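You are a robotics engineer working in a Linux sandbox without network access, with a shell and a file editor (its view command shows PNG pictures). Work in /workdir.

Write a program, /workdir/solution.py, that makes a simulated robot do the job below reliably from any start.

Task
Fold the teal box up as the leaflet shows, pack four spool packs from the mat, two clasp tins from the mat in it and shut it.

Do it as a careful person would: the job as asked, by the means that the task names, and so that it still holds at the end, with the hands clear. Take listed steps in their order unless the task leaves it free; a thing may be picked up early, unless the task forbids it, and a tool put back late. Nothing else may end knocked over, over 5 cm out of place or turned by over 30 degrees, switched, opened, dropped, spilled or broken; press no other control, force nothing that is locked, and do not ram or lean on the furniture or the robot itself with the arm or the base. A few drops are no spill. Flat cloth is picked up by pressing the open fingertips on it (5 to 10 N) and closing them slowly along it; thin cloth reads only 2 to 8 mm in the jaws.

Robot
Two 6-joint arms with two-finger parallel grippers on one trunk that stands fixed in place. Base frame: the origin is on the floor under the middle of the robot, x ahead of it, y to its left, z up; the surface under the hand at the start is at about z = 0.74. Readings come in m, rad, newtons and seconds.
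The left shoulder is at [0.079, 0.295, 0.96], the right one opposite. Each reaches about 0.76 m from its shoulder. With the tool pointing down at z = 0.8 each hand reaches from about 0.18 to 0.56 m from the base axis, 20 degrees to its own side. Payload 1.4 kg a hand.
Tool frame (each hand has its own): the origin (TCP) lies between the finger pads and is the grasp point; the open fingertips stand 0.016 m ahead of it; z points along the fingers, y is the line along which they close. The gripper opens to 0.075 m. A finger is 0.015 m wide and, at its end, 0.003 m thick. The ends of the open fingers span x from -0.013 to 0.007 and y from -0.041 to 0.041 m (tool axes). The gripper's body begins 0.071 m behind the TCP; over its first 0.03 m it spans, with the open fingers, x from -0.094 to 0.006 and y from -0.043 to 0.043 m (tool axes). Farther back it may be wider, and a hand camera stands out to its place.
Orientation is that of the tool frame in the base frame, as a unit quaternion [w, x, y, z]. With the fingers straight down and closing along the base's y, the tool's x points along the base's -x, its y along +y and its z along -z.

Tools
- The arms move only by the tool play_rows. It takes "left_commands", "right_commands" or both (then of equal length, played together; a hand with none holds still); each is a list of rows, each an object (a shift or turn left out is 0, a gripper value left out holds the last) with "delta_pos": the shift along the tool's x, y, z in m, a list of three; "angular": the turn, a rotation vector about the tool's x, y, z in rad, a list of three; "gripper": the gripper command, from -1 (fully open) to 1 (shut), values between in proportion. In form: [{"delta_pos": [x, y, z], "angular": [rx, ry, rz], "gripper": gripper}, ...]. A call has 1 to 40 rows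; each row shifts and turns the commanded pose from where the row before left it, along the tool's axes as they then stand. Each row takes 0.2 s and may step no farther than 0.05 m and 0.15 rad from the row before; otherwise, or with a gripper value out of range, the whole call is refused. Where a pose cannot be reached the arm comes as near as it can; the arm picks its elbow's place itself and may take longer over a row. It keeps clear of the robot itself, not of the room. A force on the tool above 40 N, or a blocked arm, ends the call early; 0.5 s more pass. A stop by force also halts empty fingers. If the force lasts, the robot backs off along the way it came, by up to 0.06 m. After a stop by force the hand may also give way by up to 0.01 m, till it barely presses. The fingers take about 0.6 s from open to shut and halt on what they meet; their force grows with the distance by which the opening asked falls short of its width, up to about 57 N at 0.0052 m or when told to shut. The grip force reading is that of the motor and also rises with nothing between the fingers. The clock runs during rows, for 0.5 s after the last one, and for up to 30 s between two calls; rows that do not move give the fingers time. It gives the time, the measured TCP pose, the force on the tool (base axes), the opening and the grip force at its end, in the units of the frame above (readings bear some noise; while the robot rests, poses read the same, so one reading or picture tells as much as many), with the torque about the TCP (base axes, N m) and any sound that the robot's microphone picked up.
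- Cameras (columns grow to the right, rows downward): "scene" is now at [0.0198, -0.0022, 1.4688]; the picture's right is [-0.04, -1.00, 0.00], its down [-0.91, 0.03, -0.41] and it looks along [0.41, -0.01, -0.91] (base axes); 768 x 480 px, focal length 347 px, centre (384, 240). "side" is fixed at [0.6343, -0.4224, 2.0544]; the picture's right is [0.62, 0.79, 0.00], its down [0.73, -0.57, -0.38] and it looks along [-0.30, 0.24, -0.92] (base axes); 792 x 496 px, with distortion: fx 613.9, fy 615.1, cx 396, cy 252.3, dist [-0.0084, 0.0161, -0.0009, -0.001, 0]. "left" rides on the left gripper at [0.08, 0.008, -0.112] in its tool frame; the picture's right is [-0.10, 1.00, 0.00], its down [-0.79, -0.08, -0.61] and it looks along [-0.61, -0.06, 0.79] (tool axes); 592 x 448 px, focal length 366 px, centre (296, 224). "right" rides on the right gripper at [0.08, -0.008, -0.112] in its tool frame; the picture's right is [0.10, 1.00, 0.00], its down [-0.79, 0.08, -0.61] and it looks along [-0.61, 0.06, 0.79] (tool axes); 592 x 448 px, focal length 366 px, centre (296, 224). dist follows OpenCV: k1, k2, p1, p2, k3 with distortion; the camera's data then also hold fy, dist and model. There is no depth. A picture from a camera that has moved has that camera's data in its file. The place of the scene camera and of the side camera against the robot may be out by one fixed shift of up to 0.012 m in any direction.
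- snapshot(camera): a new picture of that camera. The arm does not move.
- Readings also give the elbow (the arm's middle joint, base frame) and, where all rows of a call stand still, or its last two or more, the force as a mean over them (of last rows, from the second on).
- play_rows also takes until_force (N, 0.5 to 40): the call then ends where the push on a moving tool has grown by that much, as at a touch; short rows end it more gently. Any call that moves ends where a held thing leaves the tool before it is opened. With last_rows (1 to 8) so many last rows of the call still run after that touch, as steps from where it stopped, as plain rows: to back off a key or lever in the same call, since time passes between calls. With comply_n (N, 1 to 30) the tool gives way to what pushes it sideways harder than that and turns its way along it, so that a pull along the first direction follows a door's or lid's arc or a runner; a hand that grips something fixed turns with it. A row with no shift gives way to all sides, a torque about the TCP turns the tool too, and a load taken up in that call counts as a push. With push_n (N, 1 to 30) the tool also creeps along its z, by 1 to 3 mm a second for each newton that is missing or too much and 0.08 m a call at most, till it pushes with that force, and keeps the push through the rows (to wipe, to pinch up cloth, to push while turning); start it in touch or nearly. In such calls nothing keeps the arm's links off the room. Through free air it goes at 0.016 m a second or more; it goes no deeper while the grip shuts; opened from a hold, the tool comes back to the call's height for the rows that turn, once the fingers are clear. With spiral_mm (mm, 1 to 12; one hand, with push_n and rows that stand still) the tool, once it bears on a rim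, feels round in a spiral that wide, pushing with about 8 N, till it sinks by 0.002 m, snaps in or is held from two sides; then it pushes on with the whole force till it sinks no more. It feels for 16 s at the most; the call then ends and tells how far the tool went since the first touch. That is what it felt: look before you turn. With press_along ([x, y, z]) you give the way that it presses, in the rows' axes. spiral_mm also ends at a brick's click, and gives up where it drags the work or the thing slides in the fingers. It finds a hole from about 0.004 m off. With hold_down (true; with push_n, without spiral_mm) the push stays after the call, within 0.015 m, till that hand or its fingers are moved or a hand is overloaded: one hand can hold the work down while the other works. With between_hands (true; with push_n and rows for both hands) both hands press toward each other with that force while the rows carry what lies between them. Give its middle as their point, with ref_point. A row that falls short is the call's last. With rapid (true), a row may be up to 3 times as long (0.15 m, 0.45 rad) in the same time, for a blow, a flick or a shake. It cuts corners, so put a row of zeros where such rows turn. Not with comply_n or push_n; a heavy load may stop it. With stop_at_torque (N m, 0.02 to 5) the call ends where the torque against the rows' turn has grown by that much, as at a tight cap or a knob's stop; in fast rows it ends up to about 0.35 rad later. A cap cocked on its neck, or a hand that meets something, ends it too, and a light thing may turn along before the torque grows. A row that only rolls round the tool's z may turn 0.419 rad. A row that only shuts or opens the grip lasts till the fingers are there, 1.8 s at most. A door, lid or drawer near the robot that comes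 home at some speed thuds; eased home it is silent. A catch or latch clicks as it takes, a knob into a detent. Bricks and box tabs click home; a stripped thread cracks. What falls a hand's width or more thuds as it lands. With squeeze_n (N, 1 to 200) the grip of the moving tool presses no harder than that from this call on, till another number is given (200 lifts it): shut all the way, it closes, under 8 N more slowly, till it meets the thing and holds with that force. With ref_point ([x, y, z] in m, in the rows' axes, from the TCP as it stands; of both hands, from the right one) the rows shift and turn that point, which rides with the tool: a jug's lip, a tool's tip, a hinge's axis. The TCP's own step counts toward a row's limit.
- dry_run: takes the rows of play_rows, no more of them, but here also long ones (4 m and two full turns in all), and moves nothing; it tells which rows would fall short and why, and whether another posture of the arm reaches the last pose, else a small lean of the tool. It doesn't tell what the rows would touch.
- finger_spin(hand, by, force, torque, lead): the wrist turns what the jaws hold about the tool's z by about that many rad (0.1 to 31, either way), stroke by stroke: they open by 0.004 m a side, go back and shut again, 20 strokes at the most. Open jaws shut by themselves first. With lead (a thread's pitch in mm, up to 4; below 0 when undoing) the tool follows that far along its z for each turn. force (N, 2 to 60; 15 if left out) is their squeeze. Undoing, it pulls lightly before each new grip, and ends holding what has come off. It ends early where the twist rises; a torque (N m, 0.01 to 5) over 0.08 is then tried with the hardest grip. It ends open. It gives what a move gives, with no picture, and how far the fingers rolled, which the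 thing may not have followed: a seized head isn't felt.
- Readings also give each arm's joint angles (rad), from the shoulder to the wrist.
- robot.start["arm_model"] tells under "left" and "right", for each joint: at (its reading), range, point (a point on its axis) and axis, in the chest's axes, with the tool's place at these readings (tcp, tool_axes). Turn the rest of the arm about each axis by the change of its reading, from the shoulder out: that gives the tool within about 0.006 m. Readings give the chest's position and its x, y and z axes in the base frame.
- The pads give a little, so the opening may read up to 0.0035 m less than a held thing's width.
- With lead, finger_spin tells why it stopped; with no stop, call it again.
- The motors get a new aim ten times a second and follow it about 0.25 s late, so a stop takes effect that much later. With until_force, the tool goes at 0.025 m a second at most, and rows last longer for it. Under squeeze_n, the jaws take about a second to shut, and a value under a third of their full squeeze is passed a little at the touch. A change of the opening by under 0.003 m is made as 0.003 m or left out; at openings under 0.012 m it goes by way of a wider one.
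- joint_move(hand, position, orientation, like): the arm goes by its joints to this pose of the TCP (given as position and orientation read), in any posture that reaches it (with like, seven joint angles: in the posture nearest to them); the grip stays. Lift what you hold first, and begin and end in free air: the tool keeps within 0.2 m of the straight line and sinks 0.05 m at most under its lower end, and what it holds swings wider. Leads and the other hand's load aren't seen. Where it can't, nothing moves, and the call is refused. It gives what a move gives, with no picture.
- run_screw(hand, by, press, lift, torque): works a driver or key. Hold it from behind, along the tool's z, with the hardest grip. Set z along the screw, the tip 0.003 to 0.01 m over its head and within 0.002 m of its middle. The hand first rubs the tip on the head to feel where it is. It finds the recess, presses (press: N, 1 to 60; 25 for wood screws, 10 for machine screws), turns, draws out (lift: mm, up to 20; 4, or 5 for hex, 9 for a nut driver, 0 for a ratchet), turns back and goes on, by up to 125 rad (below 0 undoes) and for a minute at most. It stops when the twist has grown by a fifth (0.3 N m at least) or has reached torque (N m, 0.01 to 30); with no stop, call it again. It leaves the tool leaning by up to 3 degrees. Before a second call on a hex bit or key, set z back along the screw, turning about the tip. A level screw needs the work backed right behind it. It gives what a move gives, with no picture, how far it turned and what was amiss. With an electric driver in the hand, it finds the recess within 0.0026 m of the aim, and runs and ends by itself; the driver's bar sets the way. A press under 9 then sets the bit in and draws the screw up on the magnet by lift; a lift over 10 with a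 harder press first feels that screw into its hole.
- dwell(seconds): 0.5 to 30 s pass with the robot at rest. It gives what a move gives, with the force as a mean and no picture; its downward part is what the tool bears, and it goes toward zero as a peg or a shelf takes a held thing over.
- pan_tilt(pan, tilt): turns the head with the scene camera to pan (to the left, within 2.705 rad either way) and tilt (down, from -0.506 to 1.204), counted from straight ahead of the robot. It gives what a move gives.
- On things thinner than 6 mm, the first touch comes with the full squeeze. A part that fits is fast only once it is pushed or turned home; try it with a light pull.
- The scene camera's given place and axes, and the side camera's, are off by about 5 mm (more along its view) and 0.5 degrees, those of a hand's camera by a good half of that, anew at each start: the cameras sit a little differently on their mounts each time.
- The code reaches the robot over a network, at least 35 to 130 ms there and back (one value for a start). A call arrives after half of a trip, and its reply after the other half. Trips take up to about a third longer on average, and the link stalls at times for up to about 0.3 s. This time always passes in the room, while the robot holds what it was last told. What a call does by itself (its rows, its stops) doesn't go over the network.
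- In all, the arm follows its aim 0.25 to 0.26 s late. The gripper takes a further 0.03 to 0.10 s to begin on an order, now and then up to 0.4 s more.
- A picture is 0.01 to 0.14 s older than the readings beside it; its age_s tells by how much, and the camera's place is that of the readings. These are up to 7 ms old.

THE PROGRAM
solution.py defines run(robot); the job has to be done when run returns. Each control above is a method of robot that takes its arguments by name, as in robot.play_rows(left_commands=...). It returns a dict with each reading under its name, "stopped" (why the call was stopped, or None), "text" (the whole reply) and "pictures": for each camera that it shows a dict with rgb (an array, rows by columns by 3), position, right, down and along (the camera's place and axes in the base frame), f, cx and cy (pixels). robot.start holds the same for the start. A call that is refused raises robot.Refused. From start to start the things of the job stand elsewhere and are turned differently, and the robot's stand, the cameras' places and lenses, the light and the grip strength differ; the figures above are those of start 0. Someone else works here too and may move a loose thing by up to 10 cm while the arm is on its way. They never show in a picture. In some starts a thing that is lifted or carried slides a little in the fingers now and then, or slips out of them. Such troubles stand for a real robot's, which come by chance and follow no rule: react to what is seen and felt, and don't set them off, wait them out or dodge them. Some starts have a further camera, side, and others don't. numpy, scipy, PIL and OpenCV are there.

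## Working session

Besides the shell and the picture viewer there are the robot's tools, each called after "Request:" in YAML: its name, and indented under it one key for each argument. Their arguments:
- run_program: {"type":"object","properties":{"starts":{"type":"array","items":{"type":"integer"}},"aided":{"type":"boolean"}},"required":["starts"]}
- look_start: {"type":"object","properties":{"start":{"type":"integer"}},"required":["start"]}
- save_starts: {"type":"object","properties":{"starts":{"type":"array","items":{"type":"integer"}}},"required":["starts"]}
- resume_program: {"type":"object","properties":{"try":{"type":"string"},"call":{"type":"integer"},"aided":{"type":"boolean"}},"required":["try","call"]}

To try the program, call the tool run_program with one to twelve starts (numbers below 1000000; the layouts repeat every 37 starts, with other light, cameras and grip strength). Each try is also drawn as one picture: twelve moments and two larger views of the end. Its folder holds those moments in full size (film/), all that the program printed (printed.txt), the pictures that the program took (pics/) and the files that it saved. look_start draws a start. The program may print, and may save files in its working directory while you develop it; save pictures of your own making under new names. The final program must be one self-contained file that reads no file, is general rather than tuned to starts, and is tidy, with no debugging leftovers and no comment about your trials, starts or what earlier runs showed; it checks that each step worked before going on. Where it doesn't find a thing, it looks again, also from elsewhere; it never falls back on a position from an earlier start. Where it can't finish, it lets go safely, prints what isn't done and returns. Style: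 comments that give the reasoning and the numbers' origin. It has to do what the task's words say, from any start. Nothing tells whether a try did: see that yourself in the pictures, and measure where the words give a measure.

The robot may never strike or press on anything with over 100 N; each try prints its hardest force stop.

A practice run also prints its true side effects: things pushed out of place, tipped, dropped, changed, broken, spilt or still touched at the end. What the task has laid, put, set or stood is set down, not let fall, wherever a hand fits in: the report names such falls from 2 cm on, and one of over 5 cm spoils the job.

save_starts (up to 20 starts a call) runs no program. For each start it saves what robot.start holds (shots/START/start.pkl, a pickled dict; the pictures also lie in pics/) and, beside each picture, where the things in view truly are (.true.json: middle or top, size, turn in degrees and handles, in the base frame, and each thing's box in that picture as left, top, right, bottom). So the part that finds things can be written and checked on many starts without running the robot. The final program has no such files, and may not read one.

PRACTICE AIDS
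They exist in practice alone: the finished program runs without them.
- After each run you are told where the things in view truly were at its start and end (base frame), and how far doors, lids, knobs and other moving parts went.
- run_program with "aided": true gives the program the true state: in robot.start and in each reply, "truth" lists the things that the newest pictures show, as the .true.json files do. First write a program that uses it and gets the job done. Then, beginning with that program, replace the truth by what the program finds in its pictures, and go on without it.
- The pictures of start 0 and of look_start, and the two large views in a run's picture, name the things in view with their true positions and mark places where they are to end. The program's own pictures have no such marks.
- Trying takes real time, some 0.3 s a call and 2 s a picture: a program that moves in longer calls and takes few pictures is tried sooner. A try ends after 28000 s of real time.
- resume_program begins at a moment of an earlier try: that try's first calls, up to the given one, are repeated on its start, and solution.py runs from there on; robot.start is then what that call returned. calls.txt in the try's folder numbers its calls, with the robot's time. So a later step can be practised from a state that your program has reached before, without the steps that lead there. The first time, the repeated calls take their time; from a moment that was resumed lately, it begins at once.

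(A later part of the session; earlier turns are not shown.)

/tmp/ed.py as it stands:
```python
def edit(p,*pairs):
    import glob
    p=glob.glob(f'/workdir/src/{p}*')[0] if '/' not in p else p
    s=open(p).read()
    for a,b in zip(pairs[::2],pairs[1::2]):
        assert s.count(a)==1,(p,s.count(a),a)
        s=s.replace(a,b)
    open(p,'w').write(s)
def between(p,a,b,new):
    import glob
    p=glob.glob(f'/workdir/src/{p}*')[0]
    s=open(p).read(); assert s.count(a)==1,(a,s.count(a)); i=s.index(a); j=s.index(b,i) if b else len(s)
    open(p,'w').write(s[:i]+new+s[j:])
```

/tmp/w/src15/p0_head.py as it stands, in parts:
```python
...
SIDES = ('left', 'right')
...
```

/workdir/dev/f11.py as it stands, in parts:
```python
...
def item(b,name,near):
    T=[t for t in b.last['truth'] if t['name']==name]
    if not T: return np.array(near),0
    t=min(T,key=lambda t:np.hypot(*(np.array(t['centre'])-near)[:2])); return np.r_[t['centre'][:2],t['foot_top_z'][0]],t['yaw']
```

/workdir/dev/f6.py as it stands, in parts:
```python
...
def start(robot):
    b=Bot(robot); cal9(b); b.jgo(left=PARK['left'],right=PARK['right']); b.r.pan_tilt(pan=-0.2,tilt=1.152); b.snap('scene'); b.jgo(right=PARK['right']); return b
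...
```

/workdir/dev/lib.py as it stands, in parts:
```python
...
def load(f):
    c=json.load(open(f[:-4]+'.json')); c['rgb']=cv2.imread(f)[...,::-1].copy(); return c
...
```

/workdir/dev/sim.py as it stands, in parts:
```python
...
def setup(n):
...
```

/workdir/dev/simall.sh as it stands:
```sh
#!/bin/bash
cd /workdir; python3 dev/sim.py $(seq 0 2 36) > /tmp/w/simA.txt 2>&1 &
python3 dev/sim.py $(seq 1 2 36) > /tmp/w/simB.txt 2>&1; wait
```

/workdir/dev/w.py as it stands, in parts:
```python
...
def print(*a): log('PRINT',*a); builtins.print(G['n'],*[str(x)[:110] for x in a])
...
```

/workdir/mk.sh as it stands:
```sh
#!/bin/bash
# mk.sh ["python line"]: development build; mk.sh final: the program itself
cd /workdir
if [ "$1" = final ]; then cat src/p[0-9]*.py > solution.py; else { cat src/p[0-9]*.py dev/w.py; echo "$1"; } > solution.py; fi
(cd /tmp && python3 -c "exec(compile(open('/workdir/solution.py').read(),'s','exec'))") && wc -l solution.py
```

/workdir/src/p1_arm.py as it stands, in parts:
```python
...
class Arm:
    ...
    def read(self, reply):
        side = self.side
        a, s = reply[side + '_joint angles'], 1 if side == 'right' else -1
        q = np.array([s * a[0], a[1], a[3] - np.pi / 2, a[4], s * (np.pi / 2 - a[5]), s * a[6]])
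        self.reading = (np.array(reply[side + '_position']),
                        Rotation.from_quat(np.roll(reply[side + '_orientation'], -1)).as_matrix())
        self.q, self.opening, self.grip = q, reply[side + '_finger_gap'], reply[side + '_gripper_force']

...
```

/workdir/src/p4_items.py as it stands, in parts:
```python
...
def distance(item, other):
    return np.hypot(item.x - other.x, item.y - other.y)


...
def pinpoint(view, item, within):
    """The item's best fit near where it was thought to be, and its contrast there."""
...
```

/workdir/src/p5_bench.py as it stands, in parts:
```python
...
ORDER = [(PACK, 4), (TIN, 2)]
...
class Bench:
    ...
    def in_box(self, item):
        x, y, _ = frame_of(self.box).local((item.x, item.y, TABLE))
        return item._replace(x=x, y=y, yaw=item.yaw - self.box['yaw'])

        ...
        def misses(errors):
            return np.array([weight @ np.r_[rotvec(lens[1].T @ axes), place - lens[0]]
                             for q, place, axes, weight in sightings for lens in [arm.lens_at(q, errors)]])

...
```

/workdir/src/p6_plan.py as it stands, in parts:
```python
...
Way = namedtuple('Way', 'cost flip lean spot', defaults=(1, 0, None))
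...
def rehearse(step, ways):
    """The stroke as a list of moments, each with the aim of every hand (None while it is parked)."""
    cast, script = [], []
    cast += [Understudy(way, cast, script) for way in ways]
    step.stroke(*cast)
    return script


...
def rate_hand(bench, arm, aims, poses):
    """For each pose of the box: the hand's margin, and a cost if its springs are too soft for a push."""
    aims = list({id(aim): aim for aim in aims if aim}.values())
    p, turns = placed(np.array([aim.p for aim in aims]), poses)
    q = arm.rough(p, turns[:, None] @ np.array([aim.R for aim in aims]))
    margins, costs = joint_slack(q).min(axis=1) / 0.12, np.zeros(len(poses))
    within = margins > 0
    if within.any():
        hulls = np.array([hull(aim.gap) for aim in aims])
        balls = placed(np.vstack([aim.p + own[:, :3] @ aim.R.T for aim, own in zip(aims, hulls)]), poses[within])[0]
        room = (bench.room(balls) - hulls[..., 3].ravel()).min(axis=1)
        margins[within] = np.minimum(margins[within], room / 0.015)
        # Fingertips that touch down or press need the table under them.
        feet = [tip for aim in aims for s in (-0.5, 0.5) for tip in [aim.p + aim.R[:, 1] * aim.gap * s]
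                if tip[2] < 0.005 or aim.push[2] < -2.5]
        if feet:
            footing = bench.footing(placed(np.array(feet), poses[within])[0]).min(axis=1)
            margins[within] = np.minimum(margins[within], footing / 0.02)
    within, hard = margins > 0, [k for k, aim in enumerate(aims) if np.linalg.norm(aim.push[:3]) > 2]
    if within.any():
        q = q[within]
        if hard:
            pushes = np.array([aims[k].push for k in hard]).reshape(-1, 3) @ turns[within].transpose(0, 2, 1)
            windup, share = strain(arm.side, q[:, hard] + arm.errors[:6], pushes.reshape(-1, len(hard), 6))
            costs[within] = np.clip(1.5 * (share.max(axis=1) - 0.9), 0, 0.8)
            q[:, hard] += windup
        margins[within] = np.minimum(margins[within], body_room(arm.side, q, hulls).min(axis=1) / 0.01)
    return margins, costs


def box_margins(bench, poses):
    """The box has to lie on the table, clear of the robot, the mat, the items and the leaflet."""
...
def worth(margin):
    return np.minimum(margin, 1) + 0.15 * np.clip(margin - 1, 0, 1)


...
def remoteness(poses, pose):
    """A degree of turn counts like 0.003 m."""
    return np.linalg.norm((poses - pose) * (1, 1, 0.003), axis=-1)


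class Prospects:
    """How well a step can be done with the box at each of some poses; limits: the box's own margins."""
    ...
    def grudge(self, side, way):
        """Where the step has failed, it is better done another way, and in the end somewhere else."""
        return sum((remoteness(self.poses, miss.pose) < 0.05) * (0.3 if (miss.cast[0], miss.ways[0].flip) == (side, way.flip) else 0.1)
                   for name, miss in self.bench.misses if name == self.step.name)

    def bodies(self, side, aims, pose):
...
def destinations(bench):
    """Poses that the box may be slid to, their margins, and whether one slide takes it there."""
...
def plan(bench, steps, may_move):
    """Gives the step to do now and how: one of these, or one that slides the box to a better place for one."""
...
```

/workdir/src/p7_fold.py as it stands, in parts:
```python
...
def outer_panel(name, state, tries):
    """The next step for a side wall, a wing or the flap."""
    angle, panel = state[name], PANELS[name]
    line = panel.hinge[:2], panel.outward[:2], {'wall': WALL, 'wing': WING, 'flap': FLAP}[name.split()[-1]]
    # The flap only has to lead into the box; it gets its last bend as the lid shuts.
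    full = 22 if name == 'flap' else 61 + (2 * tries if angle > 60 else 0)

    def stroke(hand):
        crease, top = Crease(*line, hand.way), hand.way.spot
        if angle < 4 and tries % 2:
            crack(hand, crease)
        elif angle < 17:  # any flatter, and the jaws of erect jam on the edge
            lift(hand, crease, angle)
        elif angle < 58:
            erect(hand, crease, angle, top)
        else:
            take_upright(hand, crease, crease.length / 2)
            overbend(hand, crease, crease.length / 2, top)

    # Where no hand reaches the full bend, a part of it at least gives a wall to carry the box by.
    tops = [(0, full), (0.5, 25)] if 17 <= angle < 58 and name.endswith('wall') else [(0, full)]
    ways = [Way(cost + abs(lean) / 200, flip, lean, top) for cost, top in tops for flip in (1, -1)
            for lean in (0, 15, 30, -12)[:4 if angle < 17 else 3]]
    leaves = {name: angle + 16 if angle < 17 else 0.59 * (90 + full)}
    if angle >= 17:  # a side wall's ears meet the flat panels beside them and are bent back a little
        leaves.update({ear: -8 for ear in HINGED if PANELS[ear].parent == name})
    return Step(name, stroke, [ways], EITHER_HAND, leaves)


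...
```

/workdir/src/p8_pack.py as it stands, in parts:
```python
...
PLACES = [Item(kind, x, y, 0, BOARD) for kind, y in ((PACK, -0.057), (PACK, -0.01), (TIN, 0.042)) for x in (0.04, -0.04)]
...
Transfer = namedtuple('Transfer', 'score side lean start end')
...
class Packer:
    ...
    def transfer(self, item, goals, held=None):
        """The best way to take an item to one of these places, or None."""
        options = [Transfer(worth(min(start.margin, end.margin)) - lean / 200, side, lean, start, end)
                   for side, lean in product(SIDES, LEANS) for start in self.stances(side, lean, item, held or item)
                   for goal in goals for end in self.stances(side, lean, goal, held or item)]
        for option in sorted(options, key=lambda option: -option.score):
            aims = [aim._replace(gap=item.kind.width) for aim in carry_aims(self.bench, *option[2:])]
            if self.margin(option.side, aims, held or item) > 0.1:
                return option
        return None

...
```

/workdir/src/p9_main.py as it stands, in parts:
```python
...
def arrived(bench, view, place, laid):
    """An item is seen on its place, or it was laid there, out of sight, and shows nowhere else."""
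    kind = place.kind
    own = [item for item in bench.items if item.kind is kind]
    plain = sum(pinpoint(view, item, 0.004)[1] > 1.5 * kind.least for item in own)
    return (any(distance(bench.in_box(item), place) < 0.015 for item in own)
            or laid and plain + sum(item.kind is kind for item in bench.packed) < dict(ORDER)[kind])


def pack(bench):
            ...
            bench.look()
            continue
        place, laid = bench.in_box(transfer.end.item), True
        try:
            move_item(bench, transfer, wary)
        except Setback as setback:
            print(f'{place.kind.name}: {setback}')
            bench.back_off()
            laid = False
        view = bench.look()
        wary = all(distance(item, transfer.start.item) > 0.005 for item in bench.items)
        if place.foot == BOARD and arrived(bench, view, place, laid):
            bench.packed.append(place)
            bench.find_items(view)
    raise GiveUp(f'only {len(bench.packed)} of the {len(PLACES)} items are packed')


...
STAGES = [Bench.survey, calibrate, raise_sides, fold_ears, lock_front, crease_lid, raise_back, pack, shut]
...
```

```bash
cd /workdir; cat > /tmp/e1.py <<'EOF'
exec(open('/tmp/ed.py').read())
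edit('p9',"""    plain = sum(pinpoint(view, item, 0.004)[1] > 1.5 * kind.least for item in own)
    return (any(distance(bench.in_box(item), place) < 0.015 for item in own)
            or laid and plain + sum(item.kind is kind for item in bench.packed) < dict(ORDER)[kind])
""","""    plain = sum(pinpoint(view, item, 0.004)[1] > 1.5 * kind.least for item in own)
    due = sum(other.kind is kind for other in PLACES) - sum(other.kind is kind for other in bench.packed)
    return any(distance(bench.in_box(item), place) < 0.015 for item in own) or laid and plain < due
""","""            laid = False
""","""            bench.misses.append(('transfer', transfer))
            laid = False
""")
edit('p8',"""        options = [Transfer(worth(min(start.margin, end.margin)) - lean / 200, side, lean, start, end)
""","""        failed = [(miss.side, miss.lean) for name, miss in self.bench.misses
                  if name == 'transfer' and distance(miss.start.item, item) < 0.01]
        options = [Transfer(worth(min(start.margin, end.margin)) - lean / 200 - 0.1 * failed.count((side, lean)),
                            side, lean, start, end)
""")
edit('p6',"""        return sum((remoteness(self.poses, miss.pose) < 0.05) * (0.3 if (miss.cast[0], miss.ways[0].flip) == (side, way.flip) else 0.1)
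""","""        return sum((remoteness(self.poses, miss.pose) < 0.05)
                   * (0.3 if (miss.cast[0], miss.ways[0].flip) == (side, way.flip) else 0.1)
""")
EOF
python3 /tmp/e1.py; ./mk.sh ""; (python3 dev/sim.py 29 4 > /tmp/w/a.txt 2>&1 & python3 dev/sim.py 9 13 > /tmp/w/b.txt 2>&1; wait); cat /tmp/w/a.txt /tmp/w/b.txt | cut -c1-200
```

```text
2403 solution.py
29 FAIL the wings and the flap are not folded edge 0.382 steps,slides,relays [18, 10, 0] worst (0.94, 'far front ear') bad 0 rows 3776 cpu 34
4 ok edge 0.235 steps,slides,relays [24, 8, 2] worst (0.82, 'near wall') bad 0 rows 5504 cpu 28
9 ok edge 0.233 steps,slides,relays [24, 7, 5] worst (0.88, 'back wall') bad 0 rows 5762 cpu 32
13 ok edge 0.319 steps,slides,relays [24, 11, 5] worst (0.62, 'far back ear') bad 0 rows 6065 cpu 41
```

```bash
cd /workdir; cut -c1-110 /tmp/w/sim29.txt; grep -v "^   \(far\|near\)" /tmp/w/sim9.txt | cut -c1-110 | tail -22; (dev/simall.sh > /dev/null 2>&1 &)
```

```text
   drag           m=1.53 s=0.69 r+1,0 box(447 -190 -12) arms 531 slack 0.14 free 77 plan 0.3s run 0.2s
   far wall       m=2.09 s=0.29 r-1,-12 box(447 -190 -12) arms 546 slack 0.14 free 37 plan 0.3s run 0.2s
   far wall       m=2.09 s=0.29 r-1,-12 box(447 -190 -12) arms 546 slack 0.14 free 34 plan 0.3s run 0.2s
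   far wall       m=1.21 s=1.03 r-1,0 box(447 -190 -12) arms 510 slack 0.14 free 32 plan 0.1s run 0.3s
   carry          m=3.51 s=1.04 r+1,22 box(522 -190 -40) arms 555 slack 0.14 free 29 plan 0.6s run 0.1s
   near wall      m=1.03 s=0.93 r-1,15 box(522 -190 -40) arms 456 slack 0.14 free 38 plan 0.0s run 0.2s
   near wall      m=1.07 s=0.93 r-1,15 box(522 -190 -40) arms 456 slack 0.14 free 35 plan 0.0s run 0.2s
   carry          m=3.60 s=1.04 r+1,22 box(507 -190 -48) arms 564 slack 0.14 free 30 plan 0.9s run 0.1s
   near wall      m=1.52 s=0.93 r-1,30 box(507 -190 -48) arms 465 slack 0.14 free 30 plan 0.0s run 0.2s
   carry          m=3.71 s=1.15 r-1,0 box(432 -190 16) arms 455 slack 0.14 free 30 plan 5.8s run 0.1s
   near back ear  m=2.73 s=1.11 r-1,0/l+1,0 box(432 -190 16) arms 96 slack 0.14 free 28 plan 1.0s run 0.3s
   far back ear   m=1.39 s=1.04 r+1,0/l+1,0 box(432 -190 16) arms 47 slack 0.14 free 28 plan 0.8s run 0.4s
   near front ear m=1.78 s=1.00 r-1,20/l+1,0 box(432 -190 16) arms 34 slack 0.14 free 27 plan 0.5s run 0.4s
   carry          m=4.91 s=1.15 r+1,0 box(447 -340 -8) arms 521 slack 0.14 free 29 plan 5.2s run 0.1s
   far front ear  m=0.94 s=0.76 r+1,0/l+1,0 box(447 -340 -8) arms 32 slack 0.11 free 28 plan 0.2s run 0.4s
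   carry          m=4.91 s=1.15 r+1,0 box(507 -315 16) arms 556 slack 0.14 free 29 plan 1.2s run 0.1s
   wall top       m=1.97 s=1.15 r-1,20/l-1,0 box(507 -315 16) arms 37 slack 0.14 free 33 plan 0.0s run 0.4s
   carry          m=4.10 s=1.15 r+1,0 box(537 -190 8) arms 523 slack 0.14 free 31 plan 1.3s run 0.1s
   front wall     m=1.80 s=1.12 l-1,20/r-1,24 box(537 -190 8) arms 54 slack 0.14 free 41 plan 0.1s run 0.4s
   carry          m=4.10 s=1.15 r-1,0 box(522 -65 8) arms 397 slack 0.14 free 31 plan 1.4s run 0.2s
   inner wall     m=1.10 s=1.01 l-1,20/r-1,24 box(522 -65 8) arms 78 slack 0.14 free 41 plan 0.0s run 0.4s
   carry          m=6.11 s=1.08 r-1,22 box(507 -40 -40) arms 372 slack 0.14 free 30 plan 2.2s run 0.1s
   far wing       m=1.86 s=1.13 r+1,0 box(507 -40 -40) arms 481 slack 0.14 free 38 plan 0.0s run 0.2s
   far wing       m=1.86 s=1.13 r+1,0 box(507 -40 -40) arms 481 slack 0.14 free 37 plan 0.0s run 0.2s
   far wing       m=1.55 s=1.08 r+1,0 box(507 -40 -40) arms 444 slack 0.14 free 32 plan 0.0s run 0.2s
   carry          m=2.32 s=1.08 r-1,22 box(447 -165 24) arms 381 slack 0.14 free 29 plan 1.8s run 0.2s
   near wing      m=1.39 s=0.54 r+1,30 box(447 -165 24) arms 564 slack 0.14 free 36 plan 1.8s run 0.2s
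   near wing      m=1.41 s=0.90 r+1,30 box(447 -165 24) arms 564 slack 0.14 free 35 plan 0.0s run 0.2s
   front wall     m=1.32 s=0.89 l-1,20/r-1,12 box(388 -265 8) arms 40 slack 0.14 free 32 plan 0.1s run 0.4s
   carry          m=4.00 s=1.15 r-1,0 box(403 -165 0) arms 412 slack 0.14 free 31 plan 1.5s run 0.2s
   inner wall     m=2.40 s=1.15 l-1,20/r-1,24 box(403 -165 0) arms 71 slack 0.14 free 41 plan 0.0s run 0.4s
   carry          m=2.73 s=1.15 r+1,0 box(328 -290 24) arms 483 slack 0.14 free 30 plan 2.1s run 0.1s
   carry          m=2.73 s=1.15 r+1,0 box(328 -265 0) arms 504 slack 0.14 free 30 plan 2.6s run 0.1s
   flap           m=3.27 s=1.15 r+1,0 box(328 -265 0) arms 564 slack 0.14 free 38 plan 0.0s run 0.2s
   flap           m=3.43 s=1.15 r+1,0 box(328 -265 0) arms 564 slack 0.14 free 37 plan 0.0s run 0.2s
   flap           m=4.00 s=1.15 r+1,0 box(328 -265 0) arms 564 slack 0.14 free 29 plan 0.0s run 0.2s
   back wall      m=0.88 s=0.63 r+1,10/l+1,0 box(328 -265 0) arms 70 slack 0.14 free 30 plan 0.1s run 0.4s
   spool pack left lean 0 s=1.11 m=2.19/1.75 (368 173)->(280 -0) relay arms 329 slack 0.16 free 58 plan 0.1s r
   spool pack right lean 0 s=1.07 m=1.75/1.46 (280 -0)->(368 -322) arms 326 slack 0.15 free 58 plan 0.1s run 0
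   spool pack left lean 0 s=1.11 m=2.19/1.75 (371 267)->(280 -0) relay arms 326 slack 0.17 free 58 plan 0.1s r
   spool pack right lean 0 s=1.03 m=1.75/1.19 (280 -0)->(288 -322) arms 326 slack 0.15 free 58 plan 0.1s run 0
   spool pack left lean 47 s=0.77 m=1.89/1.03 (456 171)->(288 -275) arms 213 slack 0.22 free 42 plan 0.1s run 
   spool pack left lean 0 s=1.11 m=3.93/1.75 (459 265)->(280 -0) relay arms 329 slack 0.16 free 58 plan 0.1s r
   spool pack right lean 0 s=1.03 m=1.75/1.19 (280 -0)->(368 -275) arms 326 slack 0.15 free 58 plan 0.1s run 0
   clasp tin left lean 0 s=1.15 m=2.08/4.98 (544 169)->(280 -0) relay arms 268 slack 0.14 free 34 plan 0.4s ru
   clasp tin right lean 24 s=0.96 m=6.48/1.54 (280 -0)->(368 -223) arms 348 slack 0.17 free 40 plan 0.2s run 0
   clasp tin left lean 0 s=1.15 m=2.52/4.98 (547 263)->(280 -0) relay arms 268 slack 0.14 free 64 plan 0.3s ru
   clasp tin right lean 24 s=0.96 m=6.48/1.54 (280 -0)->(288 -223) arms 348 slack 0.17 free 40 plan 0.2s run 0
   carry          m=3.41 s=1.15 r+1,0 box(388 -140 0) arms 456 slack 0.14 free 31 plan 1.8s run 0.2s
   lid            m=2.54 s=1.15 r+1,22/l-1,13 box(388 -140 0) arms 44 slack 0.14 free 38 plan 0.1s run 0.6s
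```

```bash
cd /workdir; cat > solution.py <<'EOF'
import time,os,socket
def run(robot):
    t=time.time(); c=time.process_time()
    while time.time()-t<12: pass
    print(time.strftime('%T',time.gmtime(t)),round(time.process_time()-c,1),os.cpu_count(),socket.gethostname(),os.getloadavg())
EOF
hostname; uptime; ls -d runs/103* runs/102*
```

```text
 19:09:07 up 13:32,  0 users,  load average: 1.44, 0.58, 0.23
runs/102_start0
runs/102_start13
runs/102_start4
runs/102_start9
runs/103_start0bash: hostname: command not found
```

Request:
run_program:
  starts: [0]
  aided: true

```text
start 0: the program ran to its end; ended at 0 s after 0 calls; force stops 0; side effects: none; picture: runs/104_start0/film.png
truly, at the start (base frame, m): teal box middle [0.339, -0.163, 0.741], turned 158.0 degrees; spool pack middle [0.359, 0.207, 0.759], turned -101.0 degrees; teal box inside top [0.338, -0.165, 0.743], turned 158.0 degrees; spool pack middle [0.272, 0.22, 0.759], turned -95.0 degrees; spool pack middle [0.257, 0.127, 0.759], turned -104.0 degrees; spool pack middle [0.344, 0.114, 0.759], turned -93.0 degrees; clasp tin middle [0.431, 0.1, 0.756], turned -99.0 degrees; clasp tin middle [0.446, 0.193, 0.756], turned -99.0 degrees; teal box front wall middle [0.382, -0.059, 0.741], turned to -0.0 degrees (shut 90.0, open 0.0); teal box right side middle [0.225, -0.116, 0.741], turned to 0.0 degrees (shut 90.0, open 0.0); teal box right front ear middle [0.268, -0.013, 0.741], turned to -0.0 degrees (shut 90.0, open 0.0); teal box wall top middle [0.393, -0.031, 0.741], turned to -0.0 degrees (shut 90.0, open 0.0); teal box inner wall middle [0.404, -0.004, 0.741], turned to -0.0 degrees (shut 90.0, open 0.0); mat middle [0.352, 0.16, 0.742], turned -99.0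 degrees; teal box back wall middle [0.296, -0.268, 0.741], turned to -0.0 degrees (shut 90.0, open 0.0); teal box right back ear middle [0.182, -0.221, 0.741], turned to 0.0 degrees (shut 90.0, open 0.0)
truly, at the end (base frame, m): teal box middle [0.339, -0.163, 0.741], turned 158.0 degrees; spool pack middle [0.359, 0.207, 0.759], turned -101.0 degrees; teal box inside top [0.338, -0.165, 0.743], turned 158.0 degrees; spool pack middle [0.272, 0.22, 0.759], turned -95.0 degrees; spool pack middle [0.257, 0.127, 0.759], turned -104.0 degrees; spool pack middle [0.344, 0.114, 0.759], turned -93.0 degrees; clasp tin middle [0.431, 0.1, 0.756], turned -99.0 degrees; clasp tin middle [0.446, 0.193, 0.756], turned -99.0 degrees; teal box front wall middle [0.382, -0.059, 0.741], turned to -0.0 degrees (shut 90.0, open 0.0); teal box right side middle [0.225, -0.116, 0.741], turned to 0.0 degrees (shut 90.0, open 0.0); teal box right front ear middle [0.268, -0.013, 0.741], turned to -0.0 degrees (shut 90.0, open 0.0); teal box wall top middle [0.393, -0.031, 0.741], turned to -0.0 degrees (shut 90.0, open 0.0); teal box inner wall middle [0.404, -0.004, 0.741], turned to -0.0 degrees (shut 90.0, open 0.0); mat middle [0.352, 0.16, 0.742], turned -99.0 degrees; teal box back wall middle [0.296, -0.268, 0.741], turned to -0.0 degrees (shut 90.0, open 0.0); teal box right back ear middle [0.182, -0.221, 0.741], turned to 0.0 degrees (shut 90.0, open 0.0)
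truly, parts that move: teal box front wall turns from 90 (shut) to 0 (open) degrees: -0 at the start, -0 to -0 on the way, -0 at the end; teal box right side turns from 90 (shut) to 0 (open) degrees: 0 at the start, 0 to 0 on the way, 0 at the end; teal box right front ear turns from 90 (shut) to 0 (open) degrees: -0 at the start, -0 to -0 on the way, -0 at the end; teal box wall top turns from 90 (shut) to 0 (open) degrees: -0 at the start, -0 to -0 on the way, -0 at the end; teal box inner wall turns from 90 (shut) to 0 (open) degrees: -0 at the start, -0 to -0 on the way, -0 at the end; teal box back wall turns from 90 (shut) to 0 (open) degrees: -0 at the start, -0 to -0 on the way, -0 at the end; teal box right back ear turns from 90 (shut) to 0 (open) degrees: 0 at the start, 0 to 0 on the way, 0 at the end
19:09:52 11.9 2 vm (2.01953125, 0.89453125, 0.35791015625)
```

Request:
resume_program:
  try: "102_start4"
  call: 1
  aided: true

```text
start 4: the program ran to its end; ended at 5 s after 0 calls; force stops 0; side effects: none; picture: runs/105_start4/film.png
truly, at the start (base frame, m): teal box middle [0.399, -0.215, 0.741], turned -170.0 degrees; spool pack middle [0.41, 0.11, 0.759], turned -88.0 degrees; teal box inside top [0.399, -0.216, 0.743], turned -170.0 degrees; spool pack middle [0.328, 0.21, 0.759], turned -90.0 degrees; spool pack middle [0.416, 0.204, 0.759], turned -96.0 degrees; spool pack middle [0.322, 0.116, 0.759], turned -99.0 degrees; clasp tin middle [0.497, 0.105, 0.756], turned -94.0 degrees; clasp tin middle [0.503, 0.198, 0.756], turned -94.0 degrees; teal box right front ear middle [0.257, -0.126, 0.741], turned to -0.0 degrees (shut 90.0, open 0.0); teal box inner wall middle [0.368, -0.045, 0.741], turned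 to -0.0 degrees (shut 90.0, open 0.0); teal box wall top middle [0.373, -0.074, 0.741], turned to -0.0 degrees (shut 90.0, open 0.0); teal box front wall middle [0.378, -0.103, 0.741], turned to -0.0 degrees (shut 90.0, open 0.0); teal box right side middle [0.277, -0.237, 0.741], turned to 0.0 degrees (shut 90.0, open 0.0); teal box left front ear middle [0.5, -0.082, 0.741], turned to -0.0 degrees (shut 90.0, open 0.0); mat middle [0.413, 0.157, 0.742], turned -94.0 degrees; teal box left side middle [0.52, -0.193, 0.741], turned to 0.0 degrees (shut 90.0, open 0.0)
truly, at the end (base frame, m): teal box middle [0.399, -0.215, 0.741], turned -170.0 degrees; spool pack middle [0.41, 0.11, 0.759], turned -88.0 degrees; teal box inside top [0.399, -0.216, 0.743], turned -170.0 degrees; spool pack middle [0.328, 0.21, 0.759], turned -90.0 degrees; spool pack middle [0.416, 0.204, 0.759], turned -96.0 degrees; spool pack middle [0.322, 0.116, 0.759], turned -99.0 degrees; clasp tin middle [0.497, 0.105, 0.756], turned -94.0 degrees; clasp tin middle [0.503, 0.198, 0.756], turned -94.0 degrees; teal box right lid wing middle [0.328, -0.456, 0.741], turned to 0.0 degrees (shut 90.0, open 0.0); teal box right back ear middle [0.298, -0.348, 0.741], turned to 0.0 degrees (shut 90.0, open 0.0); teal box lid middle [0.438, -0.433, 0.741], turned to 0.0 degrees (shut 90.0, open 0.0); teal box lid flap middle [0.457, -0.534, 0.741], turned to 0.0 degrees (shut 90.0, open 0.0); teal box back wall middle [0.419, -0.326, 0.741], turned to -0.0 degrees (shut 90.0, open 0.0); teal box right side middle [0.277, -0.237, 0.741], turned to 0.0 degrees (shut 90.0, open 0.0); teal box left lid wing middle [0.55, -0.416, 0.741], turned to 0.0 degrees (shut 90.0, open 0.0); mat middle [0.413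, 0.157, 0.742], turned -94.0 degrees
truly, parts that move: teal box right front ear turns from 90 (shut) to 0 (open) degrees: -0 at the start, -0 to -0 on the way, -0 at the end; teal box inner wall turns from 90 (shut) to 0 (open) degrees: -0 at the start, -0 to -0 on the way, -0 at the end; teal box wall top turns from 90 (shut) to 0 (open) degrees: -0 at the start, -0 to -0 on the way, -0 at the end; teal box front wall turns from 90 (shut) to 0 (open) degrees: -0 at the start, -0 to -0 on the way, -0 at the end; teal box right side turns from 90 (shut) to 0 (open) degrees: 0 at the start, 0 to 0 on the way, 0 at the end; teal box left front ear turns from 90 (shut) to 0 (open) degrees: -0 at the start, -0 to -0 on the way, -0 at the end; teal box left side turns from 90 (shut) to 0 (open) degrees: 0 at the start, 0 to 0 on the way, 0 at the end; teal box right lid wing turns from 90 (shut) to 0 (open) degrees: 0 at the start, 0 to 0 on the way, 0 at the end
19:10:50 11.8 2 vm (2.16064453125, 1.11572265625, 0.4658203125)
```

```bash
cd /workdir; cat > /tmp/t29.py <<'EOF'
import sys
src=open('/workdir/dev/sim.py').read().split("if __name__")[0]; exec(src)
n=int(sys.argv[1]); b=setup(n)
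try:
    for st in STAGES[2:]: st(b)
except (GiveUp,Setback) as e: print(e)
pickle.dump(b.box,open('/tmp/w/box.pkl','wb'))
print({k:round(float(v),2) for k,v in b.box.items()})
step=outer_panel('near wing',b.box,0)
poses,room,direct=destinations(b); print(len(poses),direct.sum())
P=Prospects(b,step,poses,room+0.3); o=np.argsort(-P.bounds.max(axis=0))[:8]; print(np.c_[poses[o],P.bounds.max(axis=0)[o],room[o],direct[o]])
P=Prospects(b,step,poses); o=np.argsort(-P.bounds.max(axis=0))[:8]; print(np.c_[poses[o],P.bounds.max(axis=0)[o],room[o],direct[o]])
s,c=plan(b,[step],True); print(s.name,c[:3])
EOF
python3 /tmp/t29.py 29; cat /tmp/w/simA.txt /tmp/w/simB.txt | cut -c1-150
```

```text
the wings and the flap are not folded
{'front wall': 90.0, 'wall top': 83.0, 'inner wall': 97.0, 'back wall': 0.0, 'lid': 0.0, 'flap': 0.0, 'near wall': 89.09, 'near front ear': 90.27, 'near back ear': 90.27, 'near wing': 32.0, 'far wall': 89.09, 'far front ear': 90.27, 'far back ear': 90.27, 'far wing': 89.09, 'x': 0.45, 'y': -0.16, 'yaw': 24.0}
2422 2419
[[ 0.432 -0.44   0.      -inf  0.755  1.   ]
 [ 0.432 -0.44   8.      -inf  1.261  1.   ]
 [ 0.432 -0.44  16.      -inf  1.758  1.   ]
 [ 0.432 -0.44  24.      -inf  2.235  1.   ]
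 [ 0.432 -0.44  32.      -inf  2.683  1.   ]
 [ 0.432 -0.44  40.      -inf  3.093  1.   ]
 [ 0.432 -0.44  48.      -inf  3.458  1.   ]
 [ 0.432 -0.44  56.      -inf  3.77   1.   ]]
[[ 0.432 -0.44   0.      -inf  0.755  1.   ]
 [ 0.432 -0.44   8.      -inf  1.261  1.   ]
 [ 0.432 -0.44  16.      -inf  1.758  1.   ]
 [ 0.432 -0.44  24.      -inf  2.235  1.   ]
 [ 0.432 -0.44  32.      -inf  2.683  1.   ]
 [ 0.432 -0.44  40.      -inf  3.093  1.   ]
 [ 0.432 -0.44  48.      -inf  3.458  1.   ]
 [ 0.432 -0.44  56.      -inf  3.77   1.   ]]
near wing (-inf, -9, None)
0 ok edge 0.183 steps,slides,relays [24, 6, 1] worst (0.83, 'near front ear') bad 0 rows 5357 cpu 24
2 ok edge 0.278 steps,slides,relays [24, 9, 4] worst (0.91, 'far front ear') bad 0 rows 5818 cpu 38
4 ok edge 0.235 steps,slides,relays [24, 8, 2] worst (0.82, 'near wall') bad 0 rows 5504 cpu 29
6 ok edge 0.218 steps,slides,relays [24, 8, 3] worst (1.2, 'lid') bad 0 rows 5811 cpu 61
1 ok edge 0.280 steps,slides,relays [24, 12, 2] worst (0.91, 'far wall') bad 0 rows 5870 cpu 40
3 ok edge 0.199 steps,slides,relays [24, 6, 2] worst (0.83, 'near front ear') bad 0 rows 5422 cpu 27
5 ok edge 0.238 steps,slides,relays [24, 10, 2] worst (0.88, 'near wall') bad 0 rows 5645 cpu 36
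7 ok edge 0.279 steps,slides,relays [24, 11, 0] worst (0.8, 'front wall') bad 0 rows 5396 cpu 31
9 ok edge 0.233 steps,slides,relays [24, 7, 5] worst (0.88, 'back wall') bad 0 rows 5762 cpu 33
```

```bash
cd /workdir; cat > /tmp/e1.py <<'EOF'
exec(open('/tmp/ed.py').read())
edit('p6',"""        # Fingertips that touch down or press need the table under them.
        feet = [tip for aim in aims for s in (-0.5, 0.5) for tip in [aim.p + aim.R[:, 1] * aim.gap * s]
                if tip[2] < 0.005 or aim.push[2] < -2.5]
""","""        # A hand that touches down or presses needs the table under it, for a hard push under each fingertip.
        feet = [tip for aim in aims for s in ((-0.5, 0.5) if aim.push[2] < -6 else (0,))
                for tip in [aim.p + aim.R[:, 1] * aim.gap * s] if tip[2] < 0.005 or aim.push[2] < -2.5]
""")
EOF
python3 /tmp/e1.py; python3 /tmp/t29.py 29 | cut -c1-200 | head -8; sleep 420; cat /tmp/w/simA.txt /tmp/w/simB.txt | cut -c1-150 | sort -n | awk '$2!="ok" || $1>9'
```

```text
the wings and the flap are not folded
{'front wall': 90.0, 'wall top': 83.0, 'inner wall': 97.0, 'back wall': 0.0, 'lid': 0.0, 'flap': 0.0, 'near wall': 89.09, 'near front ear': 90.27, 'near back ear': 90.27, 'near wing': 32.0, 'far wall'
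2422 2419
[[ 0.432 -0.44   0.      -inf  0.755  1.   ]
 [ 0.432 -0.44   8.      -inf  1.261  1.   ]
 [ 0.432 -0.44  16.      -inf  1.758  1.   ]
 [ 0.432 -0.44  24.      -inf  2.235  1.   ]
 [ 0.432 -0.44  32.      -inf  2.683  1.   ]
10 ok edge 0.231 steps,slides,relays [24, 7, 1] worst (0.73, 'far front ear') bad 0 rows 5284 cpu 35
11 ok edge 0.241 steps,slides,relays [24, 11, 0] worst (0.78, 'near wall') bad 0 rows 5383 cpu 27
12 ok edge 0.192 steps,slides,relays [24, 9, 2] worst (0.62, 'far back ear') bad 0 rows 5542 cpu 47
13 ok edge 0.319 steps,slides,relays [24, 11, 5] worst (0.62, 'far back ear') bad 0 rows 6065 cpu 40
14 ok edge 0.282 steps,slides,relays [24, 8, 2] worst (0.62, 'far back ear') bad 0 rows 5475 cpu 52
15 ok edge 0.228 steps,slides,relays [24, 7, 2] worst (0.96, 'wall top') bad 0 rows 5522 cpu 31
16 ok edge 0.320 steps,slides,relays [24, 12, 4] worst (0.62, 'far back ear') bad 0 rows 6025 cpu 45
17 ok edge 0.333 steps,slides,relays [24, 12, 5] worst (0.62, 'far back ear') bad 0 rows 6139 cpu 52
18 ok edge 0.330 steps,slides,relays [24, 11, 5] worst (0.62, 'far back ear') bad 0 rows 6154 cpu 55
19 ok edge 0.280 steps,slides,relays [24, 10, 3] worst (0.62, 'far back ear') bad 0 rows 5734 cpu 35
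20 ok edge 0.330 steps,slides,relays [24, 12, 4] worst (0.62, 'far back ear') bad 0 rows 6082 cpu 53
21 ok edge 0.237 steps,slides,relays [24, 10, 0] worst (0.91, 'near front ear') bad 0 rows 5307 cpu 31
22 ok edge 0.339 steps,slides,relays [24, 12, 4] worst (1.0, 'far front ear') bad 0 rows 6149 cpu 55
23 ok edge 0.285 steps,slides,relays [24, 10, 2] worst (0.95, 'far front ear') bad 0 rows 5678 cpu 33
24 ok edge 0.191 steps,slides,relays [24, 8, 1] worst (0.88, 'wall top') bad 0 rows 5560 cpu 30
25 ok edge 0.219 steps,slides,relays [24, 6, 5] worst (0.76, 'far front ear') bad 0 rows 5849 cpu 36
26 ok edge 0.330 steps,slides,relays [24, 12, 4] worst (0.15, 'inner wall') bad 0 rows 5992 cpu 36
27 ok edge 0.316 steps,slides,relays [24, 10, 5] worst (0.88, 'near wing') bad 0 rows 5977 cpu 52
28 ok edge 0.226 steps,slides,relays [24, 7, 3] worst (1.06, 'far front ear') bad 0 rows 5752 cpu 30
29 FAIL the wings and the flap are not folded edge 0.382 steps,slides,relays [18, 10, 0] worst (0.94, 'far front ear') bad 0 rows 3776 cpu 36
31 ok edge 0.185 steps,slides,relays [24, 6, 1] worst (0.83, 'near front ear') bad 0 rows 5337 cpu 25
33 ok edge 0.232 steps,slides,relays [24, 11, 1] worst (1.06, 'far front ear') bad 0 rows 5503 cpu 35
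35 ok edge 0.188 steps,slides,relays [24, 8, 1] worst (0.88, 'back wall') bad 0 rows 5313 cpu 30
```

```bash
cd /workdir; cat > /tmp/t29b.py <<'EOF'
import sys
src=open('/workdir/dev/sim.py').read().split("if __name__")[0]; exec(src)
b=setup(29); b.box=pickle.load(open('/tmp/w/box.pkl','rb')); print(b.leaflet,b.mat[1:])
step=outer_panel('near wing',b.box,0)
poses=np.array([*product(np.arange(b.edge+0.03,0.7,0.015),np.arange(-0.5,0.08,0.025),np.arange(-96,97,8))]); room=box_margins(b,poses); poses,room=poses[room>0],room[room>0]
for top in (61,52):
  for lean in (-12,0,15,30,45,55):
    for flip in (1,-1):
      for side in SIDES:
        m,c=rate_hand(b,b.arms[side],[a for a, in rehearse(step,[Way(0,flip,lean,top)])],poses); k=m.argmax()
        if m[k]>0: print(top,lean,flip,side,poses[k].round(3),m[k].round(2),room[k].round(2),(m>0.3).sum())
EOF
python3 /tmp/t29b.py;  cat /tmp/w/simA.txt /tmp/w/simB.txt | cut -c1-150 | sort -n | awk '$1>29'; python3 -c "
import pickle;F=pickle.load(open('/workdir/dev/furniture.pkl','rb'));print(sorted(round(float(F[n][0]),3) for n in range(37))[-8:])"
```

```text
(np.float64(0.7405515154780103), np.float64(-0.41680499967051066), np.float64(0.1283083419485062)) (np.float64(0.559), np.float64(0.20299999999999999), np.float64(75.17325356272582), 0)
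61 -12 -1 right [  0.637  -0.35  -96.   ] 1.41 0.5 27
61 0 -1 right [  0.652  -0.35  -88.   ] 1.51 0.01 48
61 15 -1 right [  0.652  -0.45  -88.   ] 1.51 0.25 63
61 30 1 right [ 0.412 -0.375 64.   ] 0.19 1.04 0
61 30 -1 left [  0.637  -0.025 -96.   ] 1.02 0.39 2
61 30 -1 right [  0.652  -0.5   -88.   ] 1.51 0.38 72
61 45 1 right [ 0.412 -0.4   72.   ] 5.39 0.23 201
61 45 -1 left [  0.637  -0.075 -96.   ] 1.41 0.5 9
61 45 -1 right [  0.667  -0.5   -80.   ] 1.65 0.05 47
61 55 1 left [ 0.412  0.    48.   ] 0.07 1.28 0
61 55 1 right [ 0.427 -0.4   64.   ] 6.5 1.65 456
61 55 -1 left [  0.637  -0.15  -96.   ] 1.41 0.5 15
61 55 -1 right [  0.667  -0.5   -80.   ] 1.65 0.05 35
52 -12 -1 right [  0.637  -0.4   -96.   ] 1.42 0.5 33
52 0 -1 right [  0.652  -0.4   -88.   ] 1.51 0.12 54
52 15 -1 right [  0.652  -0.5   -88.   ] 1.51 0.38 67
52 30 1 right [ 0.412 -0.375 64.   ] 0.94 1.04 2
52 30 -1 left [  0.637  -0.05  -96.   ] 1.42 0.5 6
52 30 -1 right [  0.667  -0.5   -80.   ] 1.65 0.05 76
52 45 1 right [ 0.412 -0.375 64.   ] 5.97 1.04 292
52 45 -1 left [  0.637  -0.125 -96.   ] 1.42 0.5 12
52 45 -1 right [  0.667  -0.5   -80.   ] 1.65 0.05 78
52 55 1 left [ 0.412  0.    40.   ] 0.77 1.06 3
52 55 1 right [ 0.412 -0.425 64.   ] 7.12 3.0 569
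52 55 -1 left [  0.637  -0.175 -96.   ] 1.42 0.5 18
52 55 -1 right [  0.667  -0.5   -80.   ] 1.65 0.05 53
30 ok edge 0.278 steps,slides,relays [24, 10, 1] worst (0.58, 'far back ear') bad 0 rows 5420 cpu 25
31 ok edge 0.185 steps,slides,relays [24, 6, 1] worst (0.83, 'near front ear') bad 0 rows 5337 cpu 25
33 ok edge 0.232 steps,slides,relays [24, 11, 1] worst (1.06, 'far front ear') bad 0 rows 5503 cpu 35
35 ok edge 0.188 steps,slides,relays [24, 8, 1] worst (0.88, 'back wall') bad 0 rows 5313 cpu 30
[0.328, 0.33, 0.33, 0.33, 0.333, 0.334, 0.339, 0.382]
```

```bash
cd /workdir; cat > /tmp/e1.py <<'EOF'
exec(open('/tmp/ed.py').read())
edit('p7',"""    ways = [Way(cost + abs(lean) / 200, flip, lean, top) for cost, top in tops for flip in (1, -1)
            for lean in (0, 15, 30, -12)[:4 if angle < 17 else 3]]
""","""    leans = {0: 0, 15: 0.07, 30: 0.15, **({-12: 0.06} if angle < 17 else {43: 0.7})}  # and their costs
    ways = [Way(cost + leans[lean], flip, lean, top) for cost, top in tops for flip in (1, -1) for lean in leans]
""")
EOF
python3 /tmp/e1.py; python3 dev/sim.py 29; tail -16 /tmp/w/sim29.txt | cut -c1-100; ./mk.sh ""; pgrep -f sim.py
```

```text
29 ok edge 0.382 steps,slides,relays [24, 12, 5] worst (0.94, 'far front ear') bad 0 rows 6276 cpu 36
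   flap           m=1.99 s=1.15 r+1,0 box(462 -190 0) arms 564 slack 0.14 free 37 plan 0.0s run 0.1s
   flap           m=2.19 s=1.15 r+1,0 box(462 -190 0) arms 564 slack 0.14 free 29 plan 0.0s run 0.2s
   back wall      m=1.71 s=0.89 r+1,22/l+1,0 box(462 -190 0) arms 64 slack 0.14 free 30 plan 0.1s ru
   spool pack left lean 8 s=1.11 m=2.08/2.25 (462 180)->(440 -0) relay arms 406 slack 0.16 free 57 p
   spool pack right lean 8 s=1.03 m=2.25/1.48 (440 -0)->(422 -247) arms 400 slack 0.15 free 50 plan 
   spool pack left lean 8 s=1.11 m=2.94/2.25 (486 271)->(440 -0) relay arms 406 slack 0.17 free 57 p
   spool pack right lean 8 s=0.99 m=2.25/1.19 (440 -0)->(502 -247) arms 400 slack 0.15 free 50 plan 
   spool pack left lean 47 s=0.77 m=1.89/1.03 (547 158)->(422 -200) arms 330 slack 0.21 free 42 plan
   spool pack left lean 16 s=1.07 m=2.47/4.45 (571 248)->(440 -0) relay arms 390 slack 0.16 free 55 
   spool pack right lean 8 s=0.99 m=2.25/1.19 (440 -0)->(502 -200) arms 400 slack 0.15 free 50 plan 
   clasp tin left lean 40 s=0.95 m=3.93/3.52 (632 135)->(440 -0) relay arms 448 slack 0.18 free 52 p
   clasp tin right lean 24 s=0.96 m=6.45/1.54 (440 -0)->(502 -148) arms 372 slack 0.16 free 36 plan 
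   clasp tin left lean 40 s=0.95 m=4.15/3.52 (656 226)->(440 -0) relay arms 448 slack 0.19 free 52 p
   clasp tin right lean 24 s=0.96 m=6.45/1.54 (440 -0)->(422 -148) arms 372 slack 0.16 free 36 plan 
   carry          m=5.43 s=1.15 r-1,0 box(462 -90 8) arms 382 slack 0.14 free 31 plan 1.3s run 0.2s
   lid            m=2.04 s=1.15 r+1,22/l-1,13 box(462 -90 8) arms 44 slack 0.14 free 38 plan 0.1s ru
2403 solution.py
14277
```

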